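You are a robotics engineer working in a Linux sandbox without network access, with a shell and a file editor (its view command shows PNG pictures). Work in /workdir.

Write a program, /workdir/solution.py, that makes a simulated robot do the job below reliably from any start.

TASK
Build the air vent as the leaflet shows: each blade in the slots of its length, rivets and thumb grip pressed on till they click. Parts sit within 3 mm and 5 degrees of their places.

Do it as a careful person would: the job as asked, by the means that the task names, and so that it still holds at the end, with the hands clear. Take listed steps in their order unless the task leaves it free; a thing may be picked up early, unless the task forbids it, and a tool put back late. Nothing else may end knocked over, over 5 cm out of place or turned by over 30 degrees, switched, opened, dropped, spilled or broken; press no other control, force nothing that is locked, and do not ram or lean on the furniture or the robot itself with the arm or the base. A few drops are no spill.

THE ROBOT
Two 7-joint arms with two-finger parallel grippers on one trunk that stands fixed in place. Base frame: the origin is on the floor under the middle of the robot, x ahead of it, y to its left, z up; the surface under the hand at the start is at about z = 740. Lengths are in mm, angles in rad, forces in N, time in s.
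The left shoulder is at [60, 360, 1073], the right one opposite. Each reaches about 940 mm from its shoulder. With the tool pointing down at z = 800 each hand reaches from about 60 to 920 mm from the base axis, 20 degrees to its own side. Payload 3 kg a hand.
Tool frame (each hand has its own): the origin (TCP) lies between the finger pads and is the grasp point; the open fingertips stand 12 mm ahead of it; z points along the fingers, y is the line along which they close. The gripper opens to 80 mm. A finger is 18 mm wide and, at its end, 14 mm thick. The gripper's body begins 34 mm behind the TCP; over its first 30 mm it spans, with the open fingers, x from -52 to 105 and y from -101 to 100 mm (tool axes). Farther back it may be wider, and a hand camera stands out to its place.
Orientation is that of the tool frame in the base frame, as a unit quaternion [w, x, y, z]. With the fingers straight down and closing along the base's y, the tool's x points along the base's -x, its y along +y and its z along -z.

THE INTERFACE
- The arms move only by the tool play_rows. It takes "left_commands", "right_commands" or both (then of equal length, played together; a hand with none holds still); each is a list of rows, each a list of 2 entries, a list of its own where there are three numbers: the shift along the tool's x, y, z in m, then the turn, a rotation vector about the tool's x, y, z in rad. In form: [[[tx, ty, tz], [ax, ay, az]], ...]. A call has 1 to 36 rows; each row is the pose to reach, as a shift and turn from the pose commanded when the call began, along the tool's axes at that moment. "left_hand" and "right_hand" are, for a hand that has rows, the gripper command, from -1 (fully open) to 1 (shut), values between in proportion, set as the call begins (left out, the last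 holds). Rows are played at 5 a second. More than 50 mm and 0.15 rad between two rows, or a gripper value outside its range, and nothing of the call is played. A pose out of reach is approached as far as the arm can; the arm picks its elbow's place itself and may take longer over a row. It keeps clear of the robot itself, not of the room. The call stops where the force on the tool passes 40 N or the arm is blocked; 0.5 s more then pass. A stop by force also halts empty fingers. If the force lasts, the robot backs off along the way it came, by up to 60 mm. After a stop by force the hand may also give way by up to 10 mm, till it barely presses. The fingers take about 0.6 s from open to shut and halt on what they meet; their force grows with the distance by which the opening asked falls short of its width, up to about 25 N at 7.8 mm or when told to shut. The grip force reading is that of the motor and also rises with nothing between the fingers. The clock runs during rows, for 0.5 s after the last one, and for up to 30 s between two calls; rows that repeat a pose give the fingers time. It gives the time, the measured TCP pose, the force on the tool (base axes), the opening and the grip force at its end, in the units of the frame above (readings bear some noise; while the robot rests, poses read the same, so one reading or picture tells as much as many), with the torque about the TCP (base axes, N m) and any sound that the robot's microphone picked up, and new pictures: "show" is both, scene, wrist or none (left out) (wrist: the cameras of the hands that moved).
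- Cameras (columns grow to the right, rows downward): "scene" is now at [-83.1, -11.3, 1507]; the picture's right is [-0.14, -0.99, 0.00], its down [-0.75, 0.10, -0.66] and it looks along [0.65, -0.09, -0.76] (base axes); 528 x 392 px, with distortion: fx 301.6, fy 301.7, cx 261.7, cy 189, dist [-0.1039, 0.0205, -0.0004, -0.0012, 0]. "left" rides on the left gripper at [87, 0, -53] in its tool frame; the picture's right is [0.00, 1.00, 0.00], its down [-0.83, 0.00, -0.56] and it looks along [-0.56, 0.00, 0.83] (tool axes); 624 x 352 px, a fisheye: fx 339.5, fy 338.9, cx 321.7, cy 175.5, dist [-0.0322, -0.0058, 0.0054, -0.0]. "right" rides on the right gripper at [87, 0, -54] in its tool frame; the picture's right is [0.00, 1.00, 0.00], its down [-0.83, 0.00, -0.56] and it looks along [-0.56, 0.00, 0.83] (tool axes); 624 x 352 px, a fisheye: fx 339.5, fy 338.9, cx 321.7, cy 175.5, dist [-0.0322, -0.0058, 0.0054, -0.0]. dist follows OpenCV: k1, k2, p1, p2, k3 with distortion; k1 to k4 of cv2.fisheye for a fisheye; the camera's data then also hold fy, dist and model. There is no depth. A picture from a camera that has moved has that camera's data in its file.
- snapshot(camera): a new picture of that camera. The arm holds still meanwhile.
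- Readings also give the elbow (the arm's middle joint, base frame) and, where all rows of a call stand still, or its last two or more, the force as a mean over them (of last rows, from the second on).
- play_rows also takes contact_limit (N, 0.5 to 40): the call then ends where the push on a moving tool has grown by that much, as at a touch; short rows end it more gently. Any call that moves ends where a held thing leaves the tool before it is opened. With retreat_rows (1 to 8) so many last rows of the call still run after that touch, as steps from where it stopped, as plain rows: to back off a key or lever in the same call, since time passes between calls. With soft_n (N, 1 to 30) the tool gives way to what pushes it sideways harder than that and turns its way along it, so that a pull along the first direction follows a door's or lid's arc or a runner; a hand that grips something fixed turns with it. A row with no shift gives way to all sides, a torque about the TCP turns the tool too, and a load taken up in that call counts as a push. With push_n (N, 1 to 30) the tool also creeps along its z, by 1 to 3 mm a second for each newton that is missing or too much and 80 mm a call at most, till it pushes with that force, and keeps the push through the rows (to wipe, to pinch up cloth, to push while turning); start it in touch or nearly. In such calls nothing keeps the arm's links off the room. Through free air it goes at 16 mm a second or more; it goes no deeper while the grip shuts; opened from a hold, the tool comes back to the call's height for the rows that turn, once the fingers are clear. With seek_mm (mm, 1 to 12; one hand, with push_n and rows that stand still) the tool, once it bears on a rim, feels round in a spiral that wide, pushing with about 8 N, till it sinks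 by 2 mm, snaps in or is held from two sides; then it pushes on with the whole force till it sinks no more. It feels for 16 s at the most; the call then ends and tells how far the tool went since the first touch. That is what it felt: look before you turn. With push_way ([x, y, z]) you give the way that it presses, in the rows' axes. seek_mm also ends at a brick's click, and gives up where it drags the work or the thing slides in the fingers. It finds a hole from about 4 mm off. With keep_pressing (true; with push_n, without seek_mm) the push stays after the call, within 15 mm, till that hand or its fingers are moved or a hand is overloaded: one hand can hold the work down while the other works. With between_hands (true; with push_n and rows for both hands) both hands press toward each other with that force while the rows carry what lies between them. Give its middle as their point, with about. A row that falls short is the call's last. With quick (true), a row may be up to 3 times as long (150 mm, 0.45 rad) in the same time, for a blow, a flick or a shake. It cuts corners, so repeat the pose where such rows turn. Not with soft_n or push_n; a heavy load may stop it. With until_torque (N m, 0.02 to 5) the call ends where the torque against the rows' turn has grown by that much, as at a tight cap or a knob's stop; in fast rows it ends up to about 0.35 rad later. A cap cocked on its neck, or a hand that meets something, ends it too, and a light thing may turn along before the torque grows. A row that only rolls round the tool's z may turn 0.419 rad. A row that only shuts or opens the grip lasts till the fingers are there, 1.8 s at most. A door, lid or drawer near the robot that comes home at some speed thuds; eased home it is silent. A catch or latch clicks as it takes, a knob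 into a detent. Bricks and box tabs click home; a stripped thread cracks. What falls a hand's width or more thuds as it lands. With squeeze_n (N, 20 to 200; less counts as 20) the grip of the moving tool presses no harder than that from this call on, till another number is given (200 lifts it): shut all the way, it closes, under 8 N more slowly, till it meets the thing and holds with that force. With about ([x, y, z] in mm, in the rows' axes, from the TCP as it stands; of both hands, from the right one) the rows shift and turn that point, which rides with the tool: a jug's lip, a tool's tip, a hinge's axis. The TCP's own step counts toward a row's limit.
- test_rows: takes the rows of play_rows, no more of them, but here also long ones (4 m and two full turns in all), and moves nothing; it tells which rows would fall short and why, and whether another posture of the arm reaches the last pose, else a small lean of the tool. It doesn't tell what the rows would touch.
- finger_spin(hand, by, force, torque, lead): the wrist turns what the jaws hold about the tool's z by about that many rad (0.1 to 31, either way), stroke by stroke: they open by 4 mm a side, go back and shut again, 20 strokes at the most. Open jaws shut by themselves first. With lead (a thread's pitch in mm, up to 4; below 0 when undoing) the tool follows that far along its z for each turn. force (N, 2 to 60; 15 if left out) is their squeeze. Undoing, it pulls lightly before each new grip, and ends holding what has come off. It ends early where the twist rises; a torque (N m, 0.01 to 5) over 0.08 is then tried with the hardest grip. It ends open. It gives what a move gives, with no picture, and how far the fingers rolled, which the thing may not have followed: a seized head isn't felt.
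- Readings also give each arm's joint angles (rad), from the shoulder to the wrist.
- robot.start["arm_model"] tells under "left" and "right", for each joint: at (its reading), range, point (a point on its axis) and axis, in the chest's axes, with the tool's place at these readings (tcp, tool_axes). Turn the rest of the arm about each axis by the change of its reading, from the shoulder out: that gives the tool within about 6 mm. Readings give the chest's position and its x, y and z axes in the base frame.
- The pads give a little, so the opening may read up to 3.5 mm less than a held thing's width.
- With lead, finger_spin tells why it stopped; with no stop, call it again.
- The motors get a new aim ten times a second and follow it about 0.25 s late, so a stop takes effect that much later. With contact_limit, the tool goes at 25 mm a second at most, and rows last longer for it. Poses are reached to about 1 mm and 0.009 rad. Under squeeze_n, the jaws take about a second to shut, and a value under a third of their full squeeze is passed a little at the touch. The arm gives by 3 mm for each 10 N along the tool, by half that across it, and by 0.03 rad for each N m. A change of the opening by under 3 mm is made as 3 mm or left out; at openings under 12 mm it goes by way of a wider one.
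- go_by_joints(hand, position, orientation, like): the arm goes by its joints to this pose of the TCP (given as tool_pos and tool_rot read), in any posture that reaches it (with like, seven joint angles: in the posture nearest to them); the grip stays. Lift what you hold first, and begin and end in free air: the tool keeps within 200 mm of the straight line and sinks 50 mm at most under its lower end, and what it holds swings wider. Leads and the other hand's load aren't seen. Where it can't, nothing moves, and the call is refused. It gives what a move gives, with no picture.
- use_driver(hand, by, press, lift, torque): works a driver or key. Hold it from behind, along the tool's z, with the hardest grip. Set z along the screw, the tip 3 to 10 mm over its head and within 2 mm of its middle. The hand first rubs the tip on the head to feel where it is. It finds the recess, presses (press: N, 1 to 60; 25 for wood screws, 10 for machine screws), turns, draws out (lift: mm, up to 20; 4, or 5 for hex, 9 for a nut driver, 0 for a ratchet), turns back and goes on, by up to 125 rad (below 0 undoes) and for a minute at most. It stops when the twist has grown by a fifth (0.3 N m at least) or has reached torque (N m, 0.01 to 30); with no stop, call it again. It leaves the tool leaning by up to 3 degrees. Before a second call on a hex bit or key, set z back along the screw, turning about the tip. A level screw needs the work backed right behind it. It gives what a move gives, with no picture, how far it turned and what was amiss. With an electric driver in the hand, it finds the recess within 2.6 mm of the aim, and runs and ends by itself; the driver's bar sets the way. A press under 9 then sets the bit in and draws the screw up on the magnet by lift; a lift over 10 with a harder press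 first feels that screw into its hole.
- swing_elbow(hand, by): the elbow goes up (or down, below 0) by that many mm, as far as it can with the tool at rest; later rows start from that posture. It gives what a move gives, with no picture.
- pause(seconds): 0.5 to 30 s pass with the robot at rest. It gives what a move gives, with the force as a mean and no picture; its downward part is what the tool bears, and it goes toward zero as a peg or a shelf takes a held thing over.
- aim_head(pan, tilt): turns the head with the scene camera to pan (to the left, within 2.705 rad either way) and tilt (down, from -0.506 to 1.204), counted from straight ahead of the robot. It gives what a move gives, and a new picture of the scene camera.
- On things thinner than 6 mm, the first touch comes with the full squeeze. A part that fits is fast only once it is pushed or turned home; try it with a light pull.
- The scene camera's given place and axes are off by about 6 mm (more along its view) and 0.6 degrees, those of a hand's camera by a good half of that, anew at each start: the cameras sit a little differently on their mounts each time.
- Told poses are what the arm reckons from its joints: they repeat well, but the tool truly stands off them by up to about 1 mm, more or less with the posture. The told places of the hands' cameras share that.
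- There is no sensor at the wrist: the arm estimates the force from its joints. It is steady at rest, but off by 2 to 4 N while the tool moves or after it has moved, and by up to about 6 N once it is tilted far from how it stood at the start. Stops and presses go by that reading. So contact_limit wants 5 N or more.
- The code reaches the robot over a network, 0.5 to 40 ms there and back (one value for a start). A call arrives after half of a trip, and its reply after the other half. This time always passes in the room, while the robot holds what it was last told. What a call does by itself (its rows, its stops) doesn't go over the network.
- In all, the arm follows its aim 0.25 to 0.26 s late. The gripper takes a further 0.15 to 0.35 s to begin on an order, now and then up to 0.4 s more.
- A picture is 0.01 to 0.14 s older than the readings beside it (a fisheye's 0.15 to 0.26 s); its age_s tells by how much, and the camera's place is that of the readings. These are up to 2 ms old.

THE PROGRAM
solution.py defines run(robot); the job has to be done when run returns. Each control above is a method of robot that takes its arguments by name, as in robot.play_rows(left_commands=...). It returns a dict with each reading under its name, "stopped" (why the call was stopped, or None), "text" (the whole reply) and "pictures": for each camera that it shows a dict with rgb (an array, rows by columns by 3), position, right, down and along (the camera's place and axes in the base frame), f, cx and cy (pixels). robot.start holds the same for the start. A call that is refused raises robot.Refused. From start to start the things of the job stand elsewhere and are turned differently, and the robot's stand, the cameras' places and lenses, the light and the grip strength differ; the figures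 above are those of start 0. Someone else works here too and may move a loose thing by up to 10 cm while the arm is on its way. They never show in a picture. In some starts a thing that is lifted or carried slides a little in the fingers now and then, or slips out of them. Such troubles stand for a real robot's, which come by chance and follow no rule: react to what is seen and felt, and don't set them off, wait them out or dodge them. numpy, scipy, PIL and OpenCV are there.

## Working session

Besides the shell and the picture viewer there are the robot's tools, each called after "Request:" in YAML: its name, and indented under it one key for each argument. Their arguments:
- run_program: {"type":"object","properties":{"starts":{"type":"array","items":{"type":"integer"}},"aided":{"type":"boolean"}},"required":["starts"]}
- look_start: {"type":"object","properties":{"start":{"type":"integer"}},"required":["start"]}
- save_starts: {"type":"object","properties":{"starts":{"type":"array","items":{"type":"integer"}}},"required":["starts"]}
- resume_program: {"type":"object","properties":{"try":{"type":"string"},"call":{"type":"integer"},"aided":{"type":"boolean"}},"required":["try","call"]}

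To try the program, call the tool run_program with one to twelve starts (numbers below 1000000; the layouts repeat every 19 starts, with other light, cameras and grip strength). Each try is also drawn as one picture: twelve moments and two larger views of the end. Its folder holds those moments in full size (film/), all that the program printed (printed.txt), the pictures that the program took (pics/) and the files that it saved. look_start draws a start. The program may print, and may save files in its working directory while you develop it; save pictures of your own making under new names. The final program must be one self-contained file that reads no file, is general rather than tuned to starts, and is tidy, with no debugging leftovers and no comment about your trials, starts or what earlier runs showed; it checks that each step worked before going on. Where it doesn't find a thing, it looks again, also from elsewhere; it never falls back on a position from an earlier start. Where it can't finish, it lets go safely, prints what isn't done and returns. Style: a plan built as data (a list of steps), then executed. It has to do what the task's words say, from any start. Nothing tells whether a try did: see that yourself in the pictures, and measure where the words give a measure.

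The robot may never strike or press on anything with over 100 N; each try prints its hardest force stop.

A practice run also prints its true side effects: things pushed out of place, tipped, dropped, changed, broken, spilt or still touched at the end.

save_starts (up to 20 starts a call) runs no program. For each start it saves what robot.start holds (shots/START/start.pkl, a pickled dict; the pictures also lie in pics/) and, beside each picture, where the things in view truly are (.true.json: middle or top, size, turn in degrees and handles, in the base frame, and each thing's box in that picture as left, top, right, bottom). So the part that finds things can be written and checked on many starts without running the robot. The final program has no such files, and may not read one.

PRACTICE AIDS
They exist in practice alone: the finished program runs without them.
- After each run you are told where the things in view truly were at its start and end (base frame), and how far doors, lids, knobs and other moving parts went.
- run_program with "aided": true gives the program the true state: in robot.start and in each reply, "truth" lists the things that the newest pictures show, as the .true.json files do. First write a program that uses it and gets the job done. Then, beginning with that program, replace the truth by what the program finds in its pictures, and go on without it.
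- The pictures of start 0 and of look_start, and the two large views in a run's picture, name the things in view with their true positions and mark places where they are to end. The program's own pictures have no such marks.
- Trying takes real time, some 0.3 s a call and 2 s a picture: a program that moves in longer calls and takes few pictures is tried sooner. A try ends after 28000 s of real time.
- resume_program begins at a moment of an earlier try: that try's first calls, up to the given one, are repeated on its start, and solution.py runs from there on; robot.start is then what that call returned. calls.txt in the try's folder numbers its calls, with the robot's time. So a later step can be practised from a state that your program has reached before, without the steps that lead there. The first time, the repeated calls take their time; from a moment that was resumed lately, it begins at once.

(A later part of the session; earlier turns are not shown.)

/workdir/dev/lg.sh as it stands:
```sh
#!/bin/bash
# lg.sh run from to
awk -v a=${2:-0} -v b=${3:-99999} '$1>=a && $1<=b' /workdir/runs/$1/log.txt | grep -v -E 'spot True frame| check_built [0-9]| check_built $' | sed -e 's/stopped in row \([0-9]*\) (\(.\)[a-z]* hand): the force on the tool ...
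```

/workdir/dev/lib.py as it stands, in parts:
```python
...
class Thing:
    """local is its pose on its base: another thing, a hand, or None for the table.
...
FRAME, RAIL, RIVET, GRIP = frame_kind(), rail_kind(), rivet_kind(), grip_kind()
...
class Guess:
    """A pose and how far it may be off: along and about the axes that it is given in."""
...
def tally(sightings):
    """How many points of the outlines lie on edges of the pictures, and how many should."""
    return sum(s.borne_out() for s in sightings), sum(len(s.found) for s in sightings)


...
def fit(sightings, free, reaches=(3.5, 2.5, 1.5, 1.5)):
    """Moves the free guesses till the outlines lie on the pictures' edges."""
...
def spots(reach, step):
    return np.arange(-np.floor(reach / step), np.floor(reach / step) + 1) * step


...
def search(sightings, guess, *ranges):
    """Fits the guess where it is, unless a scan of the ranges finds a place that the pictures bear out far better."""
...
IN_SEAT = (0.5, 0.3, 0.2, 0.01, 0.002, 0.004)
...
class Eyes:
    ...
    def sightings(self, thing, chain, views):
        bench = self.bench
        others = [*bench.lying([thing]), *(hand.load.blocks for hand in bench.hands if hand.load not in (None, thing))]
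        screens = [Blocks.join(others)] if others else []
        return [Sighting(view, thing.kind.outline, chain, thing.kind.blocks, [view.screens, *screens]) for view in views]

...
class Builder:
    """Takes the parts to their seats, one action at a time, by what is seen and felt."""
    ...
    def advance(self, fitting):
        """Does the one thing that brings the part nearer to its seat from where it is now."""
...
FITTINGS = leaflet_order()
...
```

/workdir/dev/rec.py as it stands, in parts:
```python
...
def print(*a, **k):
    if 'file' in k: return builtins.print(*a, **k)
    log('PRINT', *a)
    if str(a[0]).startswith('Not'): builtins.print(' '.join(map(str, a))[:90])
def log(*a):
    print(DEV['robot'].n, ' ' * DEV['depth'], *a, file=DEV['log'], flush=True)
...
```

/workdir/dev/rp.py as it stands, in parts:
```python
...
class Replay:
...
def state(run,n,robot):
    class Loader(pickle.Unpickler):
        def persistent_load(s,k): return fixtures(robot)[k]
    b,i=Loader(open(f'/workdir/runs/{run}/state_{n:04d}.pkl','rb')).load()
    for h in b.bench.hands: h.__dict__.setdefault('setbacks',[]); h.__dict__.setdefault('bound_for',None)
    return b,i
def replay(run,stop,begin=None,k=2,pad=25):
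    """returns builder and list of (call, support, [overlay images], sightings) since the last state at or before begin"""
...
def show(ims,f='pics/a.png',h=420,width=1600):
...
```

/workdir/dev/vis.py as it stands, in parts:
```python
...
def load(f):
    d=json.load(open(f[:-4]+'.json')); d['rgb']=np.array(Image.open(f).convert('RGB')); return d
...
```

```bash
cd /workdir && cat dev/rec.py dev/rp.py dev/c43.py dev/c25.py dev/c21.py dev/e0.py dev/e9.py; ls runs | tail -30
```

```text
# ---- development wrapper
import pickle, time, sys, os, traceback, io, zlib, base64
np.set_printoptions(suppress=True, precision=2, linewidth=200)
class Rec:
    def __init__(s, robot, n=0):
        s.r = robot; s.start = robot.start; s.Refused = robot.Refused; s.f = open('calls.pkl', 'wb'); s.n = n; s.last = s.read = robot.start; s.refused = 0; s.readn = n
        pickle.dump(('start', {}, s.slim(robot.start)), s.f)
    def slim(s, rep):
        rep = dict(rep)
        if rep.get('pictures'):
            rep['pictures'] = {k: {**p, 'rgb': cv2.imencode('.png', np.asarray(p['rgb']), [cv2.IMWRITE_PNG_COMPRESSION, 1])[1]} for k, p in rep['pictures'].items()}
        return rep
    def __getattr__(s, name):
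        def call(**kw):
            s.n += 1
            if s.f.tell() > 30e6: s.f = open(f'calls.pkl.{s.n:04d}', 'wb')
            try: rep = getattr(s.r, name)(**kw)
            except s.Refused as e:
                pickle.dump((name, kw, str(e)), s.f); s.f.flush(); log('REFUSED', name, e); s.refused += 1; raise
            pickle.dump((name, kw, s.slim(rep)), s.f); s.f.flush(); s.last = rep
            if 'left_width' in rep: s.read = rep; s.readn = s.n - s.refused
            more = extra(rep['text']) if name != 'snapshot' else []
            if more: log('>>', name, ' | '.join(m[:110] for m in more), [rep[h + '_ft_force'] for h in ('left', 'right')])
            return rep
        return call
def extra(text):
    return [l for l in text.split('head pan, tilt')[-1].split('\n')[1:] if l.strip() and not l.startswith('stops so far')]
DEV = dict(robot=None, log=None, depth=0)
import builtins
def print(*a, **k):
    if 'file' in k: return builtins.print(*a, **k)
    log('PRINT', *a)
    if str(a[0]).startswith('Not'): builtins.print(' '.join(map(str, a))[:90])
def log(*a):
    print(DEV['robot'].n, ' ' * DEV['depth'], *a, file=DEV['log'], flush=True)
def brief(x):
    if isinstance(x, Thing): return x.kind.name + '@' + brief(x.pose)
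    if isinstance(x, Hand): return x.side
    if isinstance(x, Fitting): return x.name
    if isinstance(x, Hold): return f'{x.hand.side} cost {x.cost:.1f} w{x.grasp.width} {brief(x.tool)} tilt {np.arccos(np.clip(-x.tool[2, 2], -1, 1)):.2f}'
    if isinstance(x, np.ndarray) and x.shape == (4, 4): return f'({x[0,3]:.1f},{x[1,3]:.1f},{x[2,3]:.1f} {np.degrees(heading(x[:3,0])):.1f})'
    if isinstance(x, (float, np.floating)): return f'{x:.2f}'
    if isinstance(x, (bool, np.bool_, int, str)): return str(x)
    return ''
def traced(cls, name, after=None):
    f = getattr(cls, name)
    def g(self, *a, **k):
        if not after: log(name, *[brief(x) for x in a])
        DEV['depth'] += 1
        try: r = f(self, *a, **k)
        except Trouble as e:
            if not hasattr(e, 'told'): e.told = 1; log('TROUBLE in', name, e)
            raise
        finally: DEV['depth'] -= 1
        if after: log(name, after(self, r, *a, **k))
        return r
    setattr(cls, name, g)
SUP = []
def instrument():
    global support
    plain = support
    def support(s):
        v = plain(s); SUP.append(f'{v:.2f}/{sum(len(x.found) for x in s)}'); return v
    def sups():
        out = ' '.join(SUP); SUP.clear(); return out
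    def slip(h): return (lambda d: np.r_[d[:3, 3], 1e3 * Rotation.from_matrix(h.load.local[:3, :3] @ h.grasp.tool[:3, :3]).as_rotvec()].round(1))(h.load.local - inverse(h.grasp.tool))
    for n in ('settle', 'drag', 'pick', 'hand_over', 'put_down', 'insert', 'slide', 'tamp', 'recover'): traced(Builder, n)
    traced(Eyes, 'locate')
    traced(Builder, 'check_built', lambda s, r, v: sups())
    traced(Eyes, 'rummage', lambda s, r, t, v: f'{r} {brief(t)} tilt {np.degrees(np.arccos(np.clip(t.pose[2, 2], -1, 1))):.0f} {sups()}')
    traced(Eyes, 'spot', lambda s, r, t, *a: f'{r} {brief(t)} {sups()}')
    traced(Eyes, 'calibrate', lambda s, r, h, v: f'{h.side} {sups()} {h.mount.offset() * [1, 1, 1, 1e3, 1e3, 1e3]}')
    traced(Eyes, 'gauge_load', lambda s, r, h, v: f'{brief(r)} slip {slip(h)} {sups()}')
    traced(Eyes, 'gauge_seat', lambda s, r, h, w, a, first: f'{len(w)} {brief(r)} slip {slip(h)} {sups()}')
    traced(Hand, 'press', lambda s, r: f'{s.clicked} {s.pose[:3, 3]} {s.force}')
    traced(Eyes, 'misfit', lambda s, r, p, seat, hs: f'{r:.2f} {(step_between(seat, p.local) * [1, 1, 1, 1e3, 1e3, 1e3]).round(1)} {sups()}')
    traced(Eyes, 'survey', lambda s, r: '; '.join(brief(t) for t in s.bench.things) + str(s.bench.ends))
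    traced(Eyes, 'sort_blades', lambda s, r: str([t.kind.name.split()[1] for t in s.bench.things if 'mm' in t.kind.name]) + str(np.sort(s.scores, axis=1)[:, -2:].T).replace('\n', ''))
    traced(Builder, 'lower', lambda s, r, h, g, f: f'{(step_between(g, h.pose) * [1, 1, 1, 1e3, 1e3, 1e3]).round(1)} force {h.force} width {h.opening}')
    advance = Builder.advance
    def saving(self, f):
        r = DEV['robot']
        with open(f'state_{r.n:04d}.pkl', 'wb') as out: Saver(out).dump((self, FITTINGS.index(f)))
        with open('states.txt', 'a') as out: print(r.n, r.readn, mark(r.read), file=out)
        return advance(self, f)
    Builder.advance = saving
CLASSES = (Builder, Bench, Eyes, Hand, Arm, Thing, Guess, Blocks, Grasp)
def fixtures():
    kinds = [FRAME, RAIL, RIVET, GRIP, RACK, STAND, LEAFLET, *BLADES.values()]
    return {'robot': DEV['robot'], **{f'k{i}': k for i, k in enumerate(kinds)}, **{f'g{i}.{j}': g for i, k in enumerate(kinds) for j, g in enumerate(k.grasps)},
            **{f'f{i}': f for i, f in enumerate(FITTINGS)}, **{c.__name__: c for c in CLASSES}}
class Saver(pickle.Pickler):
    def __init__(s, f): super().__init__(f); s.ids = {id(v): k for k, v in fixtures().items()}
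    def persistent_id(s, o): return s.ids.get(id(o))
class Loader(pickle.Unpickler):
    def persistent_load(s, k): return fixtures()[k]
def mark(rep): return str([rep.get(k) for k in ('left_tool_pos', 'right_tool_pos', 'left_joint angles', 'right_joint angles')]).replace(' ', '')
RESUME = None
plain_run = run
def run(robot):
    global Builder, PLAN
    DEV['log'] = open('log.txt', 'w'); DEV['robot'] = robot = Rec(robot, RESUME[2] if RESUME else 0); instrument(); t0 = time.time()
    log('BEGIN', RESUME and RESUME[:3], mark(robot.start))
    try:
        if RESUME:
            builder, k = Loader(io.BytesIO(zlib.decompress(base64.b64decode(RESUME[3])))).load()
            PLAN = PLAN[4 + k:]; plain = Builder; Builder = lambda r: builder; Builder.__dict__.update(finish=plain.finish, recover=plain.recover)
        plain_run(robot)
    except Exception:
        log(traceback.format_exc()); raise
    finally:
        log('END real', round(time.time() - t0), 'cpu', round(time.process_time()), 'sim', robot.last.get('time_s'))
"""replay a recorded run from a saved state with the present library; capture sightings at each support() call"""
from dv import *
import io
class Stop(BaseException): pass
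class Replay:
    class Refused(Exception): pass
    def __init__(s,run,n,stop):
        s.cs=calls(run); s.start=s.cs[0][2]; s.n=n; s.stop=stop
        l=open(f'/workdir/runs/{run}/log.txt').readline().split(); s.off=int(l[0]) if l[1]=='BEGIN' else 0
    def __getattr__(s,name):
        def call(**kw):
            if s.n>=s.stop or s.n+1-s.off>=len(s.cs): raise Stop()
            s.n+=1; n,k,rep=s.cs[s.n-s.off]
            if n!=name: print('DIVERGED at',s.n,name,'recorded',n); raise Stop()
            if isinstance(rep,str): raise s.Refused(rep)
            return rep
        return call
def fixtures(robot):
    kinds = [FRAME, RAIL, RIVET, GRIP, RACK, STAND, LEAFLET, *BLADES.values()]
    return {'robot': robot, **{f'k{i}': k for i, k in enumerate(kinds)}, **{f'g{i}.{j}': g for i, k in enumerate(kinds) for j, g in enumerate(k.grasps)},
            **{f'f{i}': f for i, f in enumerate(FITTINGS)}, **{c.__name__: c for c in (Builder, Bench, Eyes, Hand, Arm, Thing, Guess, Blocks, Grasp)}}
def state(run,n,robot):
    class Loader(pickle.Unpickler):
        def persistent_load(s,k): return fixtures(robot)[k]
    b,i=Loader(open(f'/workdir/runs/{run}/state_{n:04d}.pkl','rb')).load()
    for h in b.bench.hands: h.__dict__.setdefault('setbacks',[]); h.__dict__.setdefault('bound_for',None)
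    return b,i
def replay(run,stop,begin=None,k=2,pad=25):
    """returns builder and list of (call, support, [overlay images], sightings) since the last state at or before begin"""
    ns=sorted(int(f[-8:-4]) for f in glob.glob(f'/workdir/runs/{run}/state_*.pkl')); ns=[n for n in ns if n<=(stop-1 if begin is None else begin)]
    robot=Replay(run,ns[-1] if ns else 0,stop); got=[]; plain=lib.support
    def sup(S):
        v=plain(S); vs=list({id(s.view):s.view for s in S}.values())
        got.append((robot.n,v,[overlay([s for s in S if s.view is w],k,pad=pad) for w in vs],S)); return v
    lib.support=sup
    try:
        if ns: b,i=state(run,ns[-1],robot); plan=PLAN[4+i:]
        else: b=Builder(robot); plan=PLAN
        for t,a,args in plan: carry_out(b,a,args)
    except Stop: pass
    lib.support=plain
    return b,got
def show(ims,f='pics/a.png',h=420,width=1600):
    ims=[cv2.resize(i,None,fx=min(h/i.shape[0],width/2/i.shape[1]),fy=min(h/i.shape[0],width/2/i.shape[1]),interpolation=cv2.INTER_AREA) for i in ims]
    rows=[[]]
    for i in ims:
        if sum(j.shape[1]+4 for j in rows[-1])+i.shape[1]>width: rows.append([])
        rows[-1].append(i)
    W=max(sum(j.shape[1]+4 for j in r) for r in rows); out=[]
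    for r in rows:
        o=np.zeros((max(j.shape[0] for j in r)+4,W,3),np.uint8); x=0
        for j in r: o[:j.shape[0],x:x+j.shape[1]]=j; x+=j.shape[1]+4
        out.append(o)
    save(np.vstack(out),'/workdir/'+f)
def readings(run,a,b,side):
    r=Replay(run,0,0)
    for i in range(a,b+1):
        n,kw,rep=r.cs[i-r.off]
        if isinstance(rep,dict) and f'{side}_width' in rep: print(i,n[:5],kw.get(f'{side}_hand',''),len(kw.get(f'{side}_commands',[])),rep[f'{side}_tool_pos'],rep[f'{side}_width'],rep[f'{side}_gripper_force'],rep[f'{side}_ft_force'],rep['time_s'])
def fits(run,stop,begin=None):
    """builder and list of (sightings, free) of each fit"""
    out=[]; plain=lib.fit
    def f(S,free,*a): plain(S,free,*a); out.append((S,free))
    lib.fit=f
    try: b,_=replay(run,stop,begin,k=1)
    finally: lib.fit=plain
    return b,out
def zoom(S,P,half=(25,25),k=8,g=0.65):
    v=S[0].view; im=overlay(S,k,crop=False,g=g)[::-1,::-1]; c=v.pixels(np.asarray(P,float))
    im=cv2.copyMakeBorder(im,*[100*k]*4,cv2.BORDER_CONSTANT); x,y=(int(c[i]+100-half[i])*k for i in (0,1))
    return im[y:y+2*half[1]*k,x:x+2*half[0]*k][::-1,::-1]
"""supports of built and empty seats in the settle views"""
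from rp import *
import lib
def views_at(r,b,n):
    out=[]
    for c in range(n,n-5,-1):
        name,kw,rep=r.cs[c-r.off]
        if name=='snapshot':
            h=[h for h in b.bench.hands if h.side==kw['camera']][0]; o=b.bench.other(h); p=rep['pictures'][h.side]
            tool=h.told_camera(p)@inverse(h.told_mount)
            out.insert(0,View(p,tool,h.mount,Blocks.join([finger_blocks(h.opening).grown(0.7).at(tool),hand_blocks(o.opening).at(o.pose),o.links()])))
    return out
if __name__=='__main__':
  rows=[]
  for run in sys.argv[2:]:
    r=Replay(run,0,0); done=[int(l.split()[0]) for l in open(f'/workdir/runs/{run}/log.txt') if 'Done: put in' in l]
    for n in done:
        if not os.path.exists(f'/workdir/runs/{run}/state_{n:04d}.pkl'): continue
        try: b,i=state(run,n,r)
        except Exception as e: print(run,n,repr(e)); break
        V=views_at(r,b,n)
        if len(V)<2: continue
        try: frame,_=b.eyes.fit_frame(V)
        except Trouble: continue
        for k,f in enumerate(FITTINGS[:max(i+1,9 if i>=7 else 0)]):
            part=b.built.get(f) or Thing(f.kind,f.place,b.bench.frame)
            off=Guess(np.eye(4),IN_SEAT); S=b.eyes.sightings(part,(frame,Guess(f.place),off),V); fit(S,[off],(2.5,1.5))
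            rows.append((run,n,i,k,f in b.built,support(S),tally(S)[1]))
  pickle.dump(rows,open(sys.argv[1],'wb'))
from c21 import *
import collections
def why(be,hand,thing,pairs,margin=5):
    obstacles=be.obstacles([thing]); out=[]
    for g,t in pairs:
        if not(t[2,2]<-0.6 and abs(t[2,1])<0.45): continue
        fg=finger_blocks(g.width+g.spare).at(t).gap(obstacles,5)
        low,room=hand.arm.solve(t[None]); high,reached=hand.arm.follow(lifted(t[None],HOVER),low)
        bg=[HAND_BODY.at(lifted(t,up)).gap(obstacles) for up in (0,HOVER)]
        lg=[hand.arm.links(j).gap(obstacles)[0] for j in (low,high)]
        out.append((g.width,round(float(np.arccos(np.clip(-t[2,2],-1,1))),2),round(np.degrees(heading(t[:3,2]))),round(np.degrees(heading(-t[:3,0]))),'finger',round(float(fg),1),'room',room.round(2)[0],hand.arm.room(high).round(2)[0],reached[0],'body',np.round(bg),'links',np.round(lg),low[0].round(2)))
    return out
if __name__=='__main__':
  s=int(sys.argv[1])
  b,f=last_state(f'021_start{s}'); be=b.bench; p=b.part_for(f)
  print(p.kind.name,p.pose.round(2), be.ends)
  for t in be.things:
    if t.base is None: print(t.kind.name,brief(t.pose) if 0 else t.pose[:3,3].round(),round(np.degrees(heading(t.pose[:3,0]))))
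  seen=set()
  for o in why(be,be.hands[1],p,[(g,p.pose@tw@g.tool) for g in p.kind.grasps for tw in p.kind.twins]):
    if o[5]>-1.5 and o[:4] not in seen: print(*o); seen.add(o[:4])
from rp import *
import sys
def last_state(run):
    n=max(int(f[-8:-4]) for f in glob.glob(f'/workdir/runs/{run}/state_*.pkl')); r=Replay.__new__(Replay)
    b,i=state(run,n,r); return b,FITTINGS[i]
if __name__=='__main__':
  for s in (35,47,49):
    b,f=last_state(f'021_start{s}'); be=b.bench; p=b.part_for(f)
    print(s,p.kind.name,p.pose[:3,3].round(),round(np.degrees(heading(p.pose[:3,2] if p.kind is RIVET else p.pose[:3,0]))),'ends',be.ends[1])
    for t in be.things:
        if t is not p and t.base is None:
            g=p.blocks.gap(t.blocks,80)
            if g<80: print('    ',t.kind.name,t.pose[:3,3].round(),round(np.degrees(heading(t.pose[:3,0]))),'gap',g.round(), carry(inverse(t.pose),p.pose[:3,3]).round() if t.kind is LEAFLET else '')
    for c in be.clutter:
        if p.blocks.gap(c,80)<80: print('     clutter',p.blocks.gap(c,80).round())



# ---- parts let fall on purpose, to practise the recovery
def let_fall(self, hold, share):
    hand = hold.hand; above = lifted(hold.tool, HOVER)
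    if share >= 1:
        self.bench.approach(hand, hold.tool, hold.joints)
        hand.creep(lifted(hand.aim, -(share - 1) * 100))
    elif share > 0.05:
        joints = hand.joints + share * (hold.joints - hand.joints)
        tool = hand.arm.chain(joints[None])[0][0]
        self.bench.approach(hand, lifted(tool, max(0, above[2, 3] - tool[2, 3]) - HOVER), joints)
    hand.fingers(hand.grasp.width + 4); hand.fingers(0)
whole_run = plain_run
def plain_run(robot):
    rng = np.random.default_rng(int(abs(sum(robot.start['left_tool_pos']) * 10)))
    drops = {int(rng.integers(0, 4)): rng.uniform(0, 1.1), int(rng.integers(4, 7)): rng.uniform(0, 1.1), int(rng.integers(7, 9)): rng.uniform(0.6, 1.1),
             int(rng.integers(9, 14)): rng.uniform(0.85, 1.2)}
    if RESUME: drops = {}
    pretend = rng.random() < 0.5
    insert = Builder.insert
    def faulty(self, hold, fitting):
        share = drops.pop(FITTINGS.index(fitting), None)
        if share is None: return insert(self, hold, fitting)
        log('PRINT Trouble: DROP', fitting.name, round(share, 2))
        let_fall(self, hold, share)
        if pretend and fitting.kind is RAIL:
            part, hold.hand.load = hold.hand.load, None
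            part.base, part.local, self.built[fitting] = self.bench.frame, fitting.place, part
            return log('PRINT Trouble: PRETEND')
        hold.hand.check_load()
    Builder.insert = faulty
    rummage = Eyes.rummage
    def told(self, thing, views):
        r = rummage(self, thing, views); word = thing.kind.name.split()[-1]
        c = [t for t in DEV['robot'].last.get('truth') or [] if t['name'].endswith(word) and (word != 'blade' or abs(max(t['size']) - 2 * thing.kind.size) < 3.5)]
        if c: t = min(c, key=lambda t: np.linalg.norm(t['centre'] - thing.pose[:3, 3])); log('TRUTH', t['centre'], t['yaw'], t.get('tilt'))
        return r
    Eyes.rummage = told
    whole_run(robot)
023_start104
023_start105
023_start106
023_start107
023_start108
023_start109
023_start110
023_start111
024_start115
024_start120
024_start121
024_start122
024_start123
024_start124
024_start126
024_start127
024_start128
024_start130
024_start131
024_start132
025_start126
026_start128
027_start133
027_start135
027_start136
027_start137
027_start138
027_start144
027_start148
027_start149
```

```bash
cd /workdir && cat dev/dv.py | head -60; cat > dev/c45.py <<'E'
"""supports of built and empty seats at every check_built, for several tests"""
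from rp import *
import lib, contextlib
def tests(eyes,part,views):
    out=[]
    for spread,reaches,srch in ((IN_SEAT,(2.5,1.5),0),((1,1,0.5,0.08,0.004,0.008),(3.5,2.5,1.5),0),((0.5,0.3,0.2,0.08,0.002,0.004),(2.5,1.5,1.5),0),((0.5,0.3,0.2,0.02,0.002,0.004),(2.5,1.5),1)):
        off=Guess(np.eye(4),spread); S=eyes.sightings(part,(Guess(part.pose),off),views)
        if srch: search(S,off,[0],spots(1,0.5),[0],spots(0.1,0.05) if part.kind is not RAIL else [0],[0],[0])
        else: fit(S,[off],reaches)
        out.append(tally(S))
    return out
rows=[]
for run in sys.argv[2:]:
    lines=open(f'/workdir/runs/{run}/log.txt').read().split('\n')
    ns=sorted(int(f[-8:-4]) for f in glob.glob(f'/workdir/runs/{run}/state_*.pkl'))
    ins=[int(l.split()[0]) for l in lines if l.split()[1:2]==['insert']]
    r=Replay(run,0,0)
    for a,z in zip(ns,ns[1:]+[10**6]):
        if a not in ins: continue
        r.n,r.stop=a,z
        b,i=state(run,a,r); plain=Builder.check_built
        def cb(self,views):
            for k,f in enumerate(FITTINGS[:9]):
                if k==i and not self.built.get(f): continue
                part=self.built.get(f) or Thing(f.kind,f.place,self.bench.frame)
                if not self.built.get(f) and k>i+2: continue
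                rows.append((run,r.n,i,k,bool(self.built.get(f)),len(views),tests(self.eyes,part,views)))
            return plain(self,views)
        Builder.check_built=cb
        try:
            with contextlib.redirect_stdout(io.StringIO()): b.advance(FITTINGS[i])
        except (Stop,Trouble): pass
        Builder.check_built=plain
    pickle.dump(rows,open(sys.argv[1],'wb')); print(run,len(rows),flush=True)
E
cd dev; export OMP_NUM_THREADS=1; (timeout 3000 python3 c45.py /tmp/d1.pkl 027_start138 027_start136 027_start133 027_start144 > /tmp/d1.txt 2>&1 &) ; (timeout 3000 python3 c45.py /tmp/d2.pkl 027_start149 027_start137 027_start135 027_start148 > /tmp/d2.txt 2>&1 &); sleep 500; cat /tmp/d1.txt /tmp/d2.txt
```

```text
import sys,pickle,glob,os,time; sys.path.insert(0,'/workdir/dev')
from lib import *
import lib
from vis import save,tile,load
np.set_printoptions(suppress=True,linewidth=200,precision=2)
def calls(run):
    import io; f=io.BytesIO(b''.join(open(g,'rb').read() for g in sorted(glob.glob(f'/workdir/runs/{run}/calls.pkl*')))); out=[]
    while True:
        try: n,kw,rep=pickle.load(f)
        except EOFError: return out
        if isinstance(rep,dict) and rep.get('pictures'):
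            for p in rep['pictures'].values(): p['rgb']=cv2.imdecode(p['rgb'],1)
        out.append((n,kw,rep))
class Fake:
    class Refused(Exception): pass
    def __init__(s,start): s.start=start
def views(run):
    cs=calls(run); r=Fake(cs[0][2]); H={h:Hand(r,h) for h in('left','right')}; V=[]
    for i,(n,kw,rep) in enumerate(cs[1:],1):
        if not isinstance(rep,dict): continue
        if 'left_width' in rep:
            for h in H.values(): h.note(rep)
        if n=='snapshot' and kw['camera'] in H:
            h=H[kw['camera']]; p=rep['pictures'][h.side]; tool=h.told_camera(p)@inverse(h.told_mount)
            v=View(p,tool,h.mount,finger_blocks(h.opening).grown(0.7).at(tool)); v.side=h.side; v.opening=h.opening; v.call=i; V.append(v)
    return H,V
def plane(v,T,xr,yr,res,img=None):
    xs=np.arange(xr[0],xr[1]+1e-9,res); ys=np.arange(yr[1],yr[0]-1e-9,-res)
    P=carry(T,np.stack([*np.meshgrid(xs,ys),np.zeros((len(ys),len(xs)))],-1)); uv=v.pixels(P).astype(np.float32)
    return cv2.remap(v.rgb if img is None else img,uv,None,cv2.INTER_CUBIC)
def bright(im,g=0.65): return (255*(im/255.)**g).astype(np.uint8)
def overlay(S,k=2,crop=True,pad=25,g=0.65):
    v=S[0].view; im=bright(cv2.resize(v.rgb,None,fx=k,fy=k,interpolation=cv2.INTER_CUBIC),g); U=[]
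    for s in S:
        if s.shown is None: s.measure(1.5)
        if not len(s.found): continue
        uv=v.pixels(carry(placed(s.chain),s.shown.points)); good=s.found.copy(); good[s.found]=abs(s.misses())<1; U.append(uv)
        for u,gd in zip(uv,good):
            c=tuple(int(round((x+.5)*k-.5)) for x in u); cv2.rectangle(im,c,(c[0]+1,c[1]+1) if k>2 else c,(0,255,0) if gd else (255,0,0),-1)
    if crop and U:
        U=np.vstack(U); a=np.maximum(U.min(0)-pad,0)*k; b=(U.max(0)+pad)*k; im=im[int(a[1]):int(b[1]),int(a[0]):int(b[0])]
    return im[::-1,::-1].copy()
LAY=pickle.load(open('/workdir/dev/layouts.pkl','rb'))
from vis import grid
def truth(start,name): return [t for t in LAY[start%19] if name in t['name']]
def bench_of(run,calib=(range(6,9),range(9,12))):
    """a bench with calibrated mounts, from a run that began with survey"""
    H,V=views(run); cs=calls(run); b=Bench(Fake(cs[0][2])); b.hands=[H['left'],H['right']]
    st=int(run.split('start')[1]); f=truth(st,'frame')[0]
    op={}
    for h in b.hands: op[h]=h.opening; h.opening=80.0; b.calibrate(h,[v for v in V[:6] if v.side==h.side])
    b.things=[Thing(FRAME,flat(*f['centre'][:2],754,np.radians(f['yaw'])))]
    for r in calib:
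        vs=[V[i] for i in r]; b.calibrate(H[vs[0].side],vs)
    for h in b.hands: h.opening=op[h]
    return b,V,cs
def rect(v,T,xr,yr,res,step=5,g=0.6): return grid(bright(plane(v,T,xr,yr,res),g),xr,yr,res,step)
027_start138 324
027_start136 621
027_start133 686
027_start144 760
027_start149 303
027_start137 625
027_start135 692
027_start148 738
```

```bash
cd /workdir/dev; cat > c46.py <<'E'
import pickle,numpy as np,sys
rows=sum((pickle.load(open(f,'rb')) for f in sys.argv[1:]),[])
for name,sel in (('black',lambda k:k<7 and k!=3),('silver',lambda k:k==3),('rail',lambda k:k>=7)):
    for t in range(4):
        s=lambda built:np.array([r[6][t][0]/r[6][t][1] for r in rows if sel(r[3]) and r[4]==built and r[6][t][1]>200])
        B,E=s(True),s(False)
        print(name,t,'built',len(B),np.sort(B)[:6].round(2),np.percentile(B,[5,50]).round(2),'empty',len(E),np.percentile(E,[50,90]).round(2),np.sort(E)[-4:].round(2))
E
python3 c46.py /tmp/d1.pkl /tmp/d2.pkl
```

```text
black 0 built 860 [0.24 0.28 0.38 0.39 0.4  0.4 ] [0.53 0.72] empty 197 [0.05 0.18] [0.23 0.25 0.26 0.32]
black 1 built 859 [0.33 0.38 0.41 0.41 0.42 0.44] [0.57 0.74] empty 196 [0.09 0.21] [0.33 0.34 0.38 0.39]
black 2 built 860 [0.28 0.34 0.36 0.39 0.39 0.39] [0.54 0.72] empty 198 [0.06 0.19] [0.36 0.37 0.37 0.42]
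black 3 built 859 [0.32 0.44 0.44 0.46 0.47 0.47] [0.56 0.74] empty 198 [0.06 0.19] [0.29 0.31 0.32 0.35]
silver 0 built 140 [0.47 0.6  0.6  0.63 0.63 0.63] [0.64 0.85] empty 43 [0.04 0.09] [0.11 0.13 0.14 0.15]
silver 1 built 140 [0.47 0.64 0.64 0.64 0.65 0.66] [0.66 0.87] empty 42 [0.05 0.13] [0.17 0.18 0.19 0.4 ]
silver 2 built 139 [0.47 0.6  0.62 0.64 0.64 0.64] [0.66 0.86] empty 43 [0.04 0.11] [0.14 0.2  0.2  0.41]
silver 3 built 140 [0.47 0.58 0.61 0.63 0.64 0.65] [0.66 0.86] empty 43 [0.04 0.11] [0.13 0.14 0.19 0.37]
rail 0 built 127 [0.22 0.25 0.34 0.37 0.41 0.43] [0.55 0.84] empty 53 [0.28 0.4 ] [0.42 0.43 0.46 0.47]
rail 1 built 115 [0.24 0.27 0.57 0.58 0.59 0.61] [0.67 0.87] empty 51 [0.33 0.47] [0.52 0.55 0.64 0.67]
rail 2 built 120 [0.22 0.27 0.5  0.54 0.57 0.57] [0.57 0.86] empty 53 [0.32 0.42] [0.44 0.44 0.44 0.49]
rail 3 built 122 [0.22 0.26 0.54 0.58 0.65 0.66] [0.67 0.86] empty 55 [0.34 0.47] [0.5  0.5  0.52 0.54]
```

```bash
cd /workdir/dev; python3 - <<'E'
import pickle,numpy as np,sys
rows=sum((pickle.load(open(f,'rb')) for f in ('/tmp/d1.pkl','/tmp/d2.pkl')),[])
for r in rows:
    s=[round(a/max(b,1),2) for a,b in r[6]]
    if r[4] and r[6][0][1]>200 and (min(s)<(0.6 if r[3]>=7 else 0.4)): print(r[:6],s,[b for a,b in r[6]])
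E
grep -h "PRETEND\|left its" ../runs/027_*/log.txt | head -0; grep "PRETEND\|PRINT.*left its" ../runs/027_*/log.txt | cut -c1-120
```

```text
('027_start138', 426, 6, 5, True, 2) [np.float32(0.39), np.float32(0.41), np.float32(0.43), np.float32(0.32)] [213, 201, 200, 212]
('027_start138', 461, 7, 6, True, 2) [np.float32(0.24), np.float32(0.41), np.float32(0.36), np.float32(0.61)] [365, 393, 366, 280]
('027_start138', 533, 7, 6, True, 2) [np.float32(0.4), np.float32(0.56), np.float32(0.39), np.float32(0.58)] [294, 245, 251, 253]
('027_start138', 539, 7, 6, True, 2) [np.float64(0.28), np.float64(0.33), np.float64(0.28), np.float64(0.54)] [217, 218, 217, 216]
('027_start138', 1007, 13, 7, True, 2) [np.float32(0.41), np.float32(0.85), np.float32(0.5), np.float32(0.87)] [245, 314, 222, 383]
('027_start138', 1007, 13, 8, True, 2) [np.float32(0.57), np.float32(0.58), np.float32(0.57), np.float32(0.95)] [335, 333, 334, 261]
('027_start138', 1013, 13, 8, True, 2) [np.float32(0.34), np.float32(0.29), np.float32(0.27), np.float32(0.74)] [202, 169, 170, 147]
('027_start138', 1018, 13, 8, True, 2) [np.float32(0.43), np.float32(0.38), np.float32(0.38), np.float32(0.83)] [228, 193, 191, 172]
('027_start138', 1023, 13, 8, True, 2) [np.float32(0.37), np.float32(0.4), np.float32(0.34), np.float32(0.76)] [207, 191, 192, 172]
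('027_start138', 1035, 13, 8, True, 2) [np.float32(0.57), np.float32(0.61), np.float32(0.62), np.float32(0.92)] [331, 306, 290, 259]
('027_start144', 102, 1, 0, True, 2) [np.float32(0.44), np.float32(0.38), np.float32(0.44), np.float32(0.44)] [513, 479, 511, 511]
('027_start149', 692, 10, 7, True, 2) [np.float32(0.54), np.float32(0.57), np.float32(0.54), np.float32(0.54)] [537, 537, 537, 537]
('027_start149', 698, 10, 4, True, 2) [np.float32(0.45), np.float32(0.78), np.float32(0.36), np.float32(0.77)] [201, 197, 200, 194]
('027_start149', 698, 10, 5, True, 2) [np.float32(0.4), np.float32(0.59), np.float32(0.39), np.float32(0.76)] [270, 264, 271, 265]
('027_start149', 698, 10, 7, True, 2) [np.float32(0.57), np.float32(0.8), np.float32(0.57), np.float32(0.92)] [531, 482, 531, 528]
('027_start149', 703, 10, 4, True, 2) [np.float32(0.41), np.float32(0.56), np.float32(0.34), np.float32(0.69)] [204, 201, 204, 204]
('027_start149', 703, 10, 6, True, 2) [np.float32(0.41), np.float32(0.47), np.float32(0.39), np.float32(0.59)] [305, 306, 306, 305]
('027_start149', 716, 10, 7, True, 2) [np.float32(0.58), np.float32(0.59), np.float32(0.57), np.float32(0.58)] [492, 491, 493, 493]
('027_start149', 775, 11, 7, True, 2) [np.float64(0.22), np.float64(0.24), np.float64(0.22), np.float64(0.22)] [211, 211, 211, 211]
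('027_start149', 775, 11, 8, True, 2) [np.float32(0.25), np.float32(0.27), np.float32(0.27), np.float32(0.26)] [531, 528, 528, 527]
('027_start137', 167, 3, 2, True, 2) [np.float32(0.38), np.float32(0.69), np.float32(0.77), np.float32(0.82)] [391, 391, 390, 389]
../runs/027_start138/log.txt:461  PRINT Trouble: the black 137 mm blade has left its seat.
../runs/027_start138/log.txt:539  PRINT Trouble: the black 137 mm blade has left its seat.
../runs/027_start149/log.txt:775  PRINT Trouble: the second keeper rail has left its seat.
```

```bash
cd /workdir; dev/lg.sh 027_start149 640 860 170 | grep -v "  spot True \(rivet\|thumb\)" | head -80; dev/lg.sh 027_start138 940 1040 170 | head -40
```

```text
641 gauge_seat 2 (572.5,-107.1,758.7 178.8) slip [ -0.5 -0. 0.6 0.2 -27.4 0. ] 0.78/99 0.78/99
643 >> play_rows touch 33 l [[-1.7, -1.4, -0.3], [0.6, 0.1, 1.9]]
645 >> play_rows heard: snap [[-9.0, 4.9, 23.9], [0.7, 0.2, 1.8]]
646 press True [ 497.4 -106.1 778.1] [-2.4 -1.2 0.1]
646 lower [-0.9 0.6 0.3 -3. 2. 0.2] force [-2.4 -1.2 0.1] width 11.5
654 settle rivet@(497.4,-106.4,767.9 -106.3) rivet at the wide end of the first keeper rail 
654 misfit 0.76 [ 0.2 0.1 0.7 3.7 0.3 -0. ] 0.86/88
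654 PRINT Done: put in the rivet at the wide end of the first keeper rail.
654 locate rivet@(478.5,-286.5,746.5 90.0)
661 spot True rivet@(477.9,-284.2,746.5 96.4) 0.85/187 0.85/187 0.45/184
661 pick right cost 4.2 w5.4 (462.7,-285.9,754.1 -173.6) tilt 0.00 rivet@(477.9,-284.2,746.5 96.4)
664 spot True rivet@(478.0,-284.6,746.5 96.3) 0.97/95
669 hand_over right cost 0.0 w5.4 (460.0,-250.0,805.0 -90.0) tilt 0.79 left cost 0.0 w13 (0.0,0.0,9.6 180.0) tilt 0.00
674 gauge_load (459.6,-233.1,810.4 -89.8) slip [-0.4 0. 0.1 0. -8.9 0. ] 0.90/48
677 gauge_load (459.8,-232.7,811.0 -89.8) slip [ -0.8 0. 0.1 -0. -26.2 0.1] 0.90/101
684 insert left cost 0.1 w13 (648.8,-108.6,778.6 133.9) tilt 0.00 rivet at the narrow end of the first keeper rail
692 gauge_seat 2 (572.1,-111.4,759.2 179.0) slip [-0.8 -0. 1.1 0.1 14.1 0. ] 0.79/103
698 gauge_seat 2 (572.6,-108.0,758.3 179.1) slip [-0.7 -0. 0.8 0.4 10.2 -0. ] 0.57/96 0.57/96
703 gauge_seat 2 (572.6,-107.7,758.3 179.1) slip [-0.6 -0. 0.8 0.2 23.3 0. ] 0.69/98 0.69/98
705 >> play_rows touch 33 l [[-1.4, -0.6, -0.1], [1.2, 1.2, 0.9]]
707 >> play_rows heard: snap [[-8.5, 7.0, 24.0], [1.1, 1.1, 0.8]]
708 press True [ 648.6 -108.8 778.5] [-0.7 -0.8 0.4]
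708 lower [-1.2 0.3 -0. -2.8 -7. -2.4] force [-0.7 -0.8 0.4] width 11.5
716 settle rivet@(649.2,-109.5,768.1 -45.8) rivet at the narrow end of the first keeper rail 
716 misfit 0.79 [-0. -0.2 0.7 2. 0. 0. ] 0.50/90
716 PRINT Done: put in the rivet at the narrow end of the first keeper rail.
716 locate rivet@(866.0,-191.5,746.5 180.0)
724 spot True rivet@(863.7,-189.6,746.5 178.8) 0.68/182 0.71/182 0.30/171
724 drag right cost 1.8 w5.4 (863.4,-206.9,755.4 -114.1) tilt 0.30 rivet@(863.7,-189.6,746.5 178.8)
729 spot True rivet@(864.1,-190.6,746.5 179.4) 0.98/99
736 locate rivet@(822.5,-208.3,746.6 179.4)
745 spot True rivet@(831.4,-203.9,746.5 156.7) 0.54/185 0.88/186 0.27/181
745 pick right cost 4.7 w5.4 (825.3,-218.0,754.1 -113.3) tilt 0.00 rivet@(831.4,-203.9,746.5 156.7)
748 spot True rivet@(831.4,-204.0,746.5 156.9) 0.97/96
753 hand_over right cost 0.0 w5.4 (460.0,-250.0,805.0 -90.0) tilt 0.79 left cost 0.0 w13 (0.0,0.0,9.6 180.0) tilt 0.00
758 gauge_load (459.9,-233.1,811.0 -90.2) slip [ 0. 0. -0. 0. -8.7 -0. ] 0.81/59
761 gauge_load (460.0,-233.0,811.1 -90.2) slip [-0.1 -0. -0. -0. 29.5 0. ] 0.81/103
768 insert left cost 0.0 w13 (538.4,75.2,778.6 96.3) tilt 0.00 rivet at the wide end of the second keeper rail
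775 gauge_seat 2 (606.3,44.6,758.2 156.4) slip [ 0. -0. -0. 0.2 -57.7 0. ] 0.89/101
775 TROUBLE in check_built the second keeper rail has left its seat
775 PRINT Trouble: the second keeper rail has left its seat.
775 recover
777 put_down left cost 0.1 w13 (358.9,-0.1,769.1 0.0) tilt 0.12
780 >> play_rows touch 19 l [[-1.1, -0.3, 0.3], [-0.2, 0.3, 2.2]]
798 misfit 0.78 [-0.2 0.2 0.4 6.9 -0.2 -4.5] 0.87/1130
798 settle keeper rail@(608.0,50.1,758.9 156.1) second keeper rail
804 misfit 0.83 [-0.2 0. 0.4 -4.2 4. -3.4] 0.81/565
804 locate rivet@(360.0,-0.0,758.1 180.0)
811 spot True rivet@(360.5,-1.0,758.1 177.9) 0.92/92 0.42/182
811 pick left cost 0.2 w13 (359.9,-1.0,767.7 -2.1) tilt 0.06 rivet@(360.5,-1.0,758.1 177.9)
815 spot True rivet@(358.4,-0.1,758.1 178.4) 0.98/69
820 insert left cost 0.0 w13 (538.8,80.8,778.6 96.4) tilt 0.00 rivet at the wide end of the second keeper rail
826 gauge_seat 2 (607.9,50.0,758.4 156.2) slip [ 0.4 0.2 -0.7 -1.7 0.4 -0. ] 0.89/89
832 gauge_seat 2 (607.6,50.0,758.5 156.2) slip [ 0.4 0.2 -0.7 -1.2 3. -0. ] 0.89/89 0.89/89
834 >> play_rows touch 32 l [[-1.2, 0.3, 0.6], [1.4, 1.4, 0.8]]
835 >> play_rows heard: snap [[-4.3, 2.8, 16.3], [1.3, 1.3, 0.6]]
836 press True [538.9 80.1 776.3] [-1.5 -0.2 0.7]
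836 lower [-0. 0.6 0.3 -3.3 2. -4.3] force [-1.5 -0.2 0.7] width 11.6
844 settle rivet@(539.1,80.5,767.4 -83.5) rivet at the wide end of the second keeper rail 
844 misfit 0.65 [-0.2 0.1 0.6 5.4 -0.1 0. ] 0.81/85
844 PRINT Done: put in the rivet at the wide end of the second keeper rail.
844 locate rivet@(781.0,-364.0,746.5 120.0)
852 spot True rivet@(777.8,-363.0,746.5 123.9) 0.89/187 0.89/187 0.41/181
852 pick right cost 4.2 w5.4 (765.1,-371.6,754.1 -146.1) tilt 0.00 rivet@(777.8,-363.0,746.5 123.9)
855 spot True rivet@(777.8,-363.2,746.5 123.7) 0.94/95
860 hand_over right cost 0.0 w5.4 (460.0,-250.0,805.0 -90.0) tilt 0.79 left cost 0.0 w13 (0.0,0.0,9.6 180.0) tilt 0.00
942 gauge_seat 2 (591.4,-63.1,758.3 -9.6) slip [-0.1 -0.1 -0.6 0.5 15.9 -0.1] 0.73/107 0.73/107
947 gauge_seat 2 (591.4,-63.0,758.2 -9.5) slip [-0.3 -0.1 -0.4 0.4 14.7 -0.1] 0.65/103 0.65/103
949 >> play_rows touch 33 l [[-0.1, -0.5, 1.1], [0.5, -0.8, -0.4]]
951 >> play_rows heard: snap [[-7.0, 3.6, 23.7], [0.5, -0.8, -0.3]]
952 press True [517.5 -50.5 778. ] [-0.7 0.1 2.2]
952 lower [-0.7 0.4 -0. -4.9 -2.3 5. ] force [-0.7 0.1 2.2] width 11.5
960 settle rivet@(517.5,-51.0,767.9 -84.8) rivet at the narrow end of the second keeper rail 
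960 misfit 0.72 [-0.1 -0.1 0.7 2. -0.7 0. ] 0.87/91
960 PRINT Done: put in the rivet at the narrow end of the second keeper rail.
960 locate thumb grip@(471.0,-236.5,746.5 0.0)
970 spot True thumb grip@(469.4,-236.4,746.5 7.2) 0.85/434 0.85/434 0.57/344 0.33/728 0.63/532 0.57/344 0.33/728
973 pick left cost 5.3 w26 (469.4,-236.4,756.9 97.2) tilt 0.42 thumb grip@(469.4,-236.4,746.5 7.2)
978 spot True thumb grip@(469.0,-236.1,746.5 8.0) 0.86/186
983 hand_over left cost 0.0 w26 (360.0,100.0,920.0 38.4) tilt 1.00 right cost 0.0 w13 (0.0,0.0,13.1 180.0) tilt 0.00
987 gauge_load (355.6,96.5,911.5 128.6) slip [ 0. 0. -0. 0.2 -1.2 -0.1] 0.99/52
991 gauge_load (355.3,96.5,911.5 128.6) slip [ 0.1 -0. -0. 0.3 -2.4 -0.3] 0.98/105
998 insert right cost 0.1 w13 (589.6,17.3,777.1 -88.5) tilt 0.00 thumb grip
1007 gauge_seat 2 (590.3,17.0,751.5 -88.5) slip [-0.2 -0.1 -0.8 0. 5.1 -0.3] 0.82/142
1013 gauge_seat 2 (590.2,18.5,751.5 -88.6) slip [ -1.7 -0.2 0.2 0.5 -19. -0.8] 0.93/135 0.93/135
1018 gauge_seat 2 (590.3,18.1,751.6 -88.3) slip [-1.4 0.1 -0.2 -0.2 -1. -0.5] 0.73/134 0.73/134
1023 gauge_seat 2 (590.3,19.2,751.7 -88.4) slip [ -1.6 -0.1 0.1 0.2 -16.8 -0.1] 0.73/133 0.73/133
1025 >> play_rows touch 23 r [[-0.7, 0.3, 0.8], [-1.6, -1.0, 0.9]]
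1026 >> play_rows heard: snap [[-0.9, -0.2, 0.6], [-6.4, -4.8, 15.4]]
1027 press True [590.6 18.2 775.9] [-1.3 -0.9 1.2]
1027 lower [-0.4 -0.2 -0. -0.9 -3.9 4.7] force [-1.3 -0.9 1.2] width 12.2
1035 settle thumb grip@(590.5,19.6,762.7 91.3) thumb grip 
1035 misfit 0.58 [-0.1 0. 0.6 1.8 0.8 0.2] 0.90/189
1035 PRINT Done: put in the thumb grip.
1037 END real 2243 cpu 283 sim 1926.1
```

```bash
cd /workdir/dev; cat > c47.py <<'E'
from rp import *
run,stop,begin=sys.argv[1],int(sys.argv[2]),int(sys.argv[3])
b,got=replay(run,stop,begin,k=2,pad=40)
for n,v,ims,S in got: print(n,round(v,2),len(S),sum(len(s.found) for s in S),len(S[0].outline.points))
g=[g for g in got if len(g[3][0].outline.points)==len(FRAME.outline.points)]
show(g[-1][2],h=600)
E
python3 c47.py 027_start149 775 768 | head -20
```

```text
Trouble: the second keeper rail has left its seat.
775 0.68 2 485 787
775 0.89 2 101 832
775 0.47 2 294 560
775 0.74 2 397 540
775 0.82 2 333 516
775 0.8 2 330 510
775 0.84 2 264 476
775 0.68 2 324 452
775 0.25 2 531 476
```

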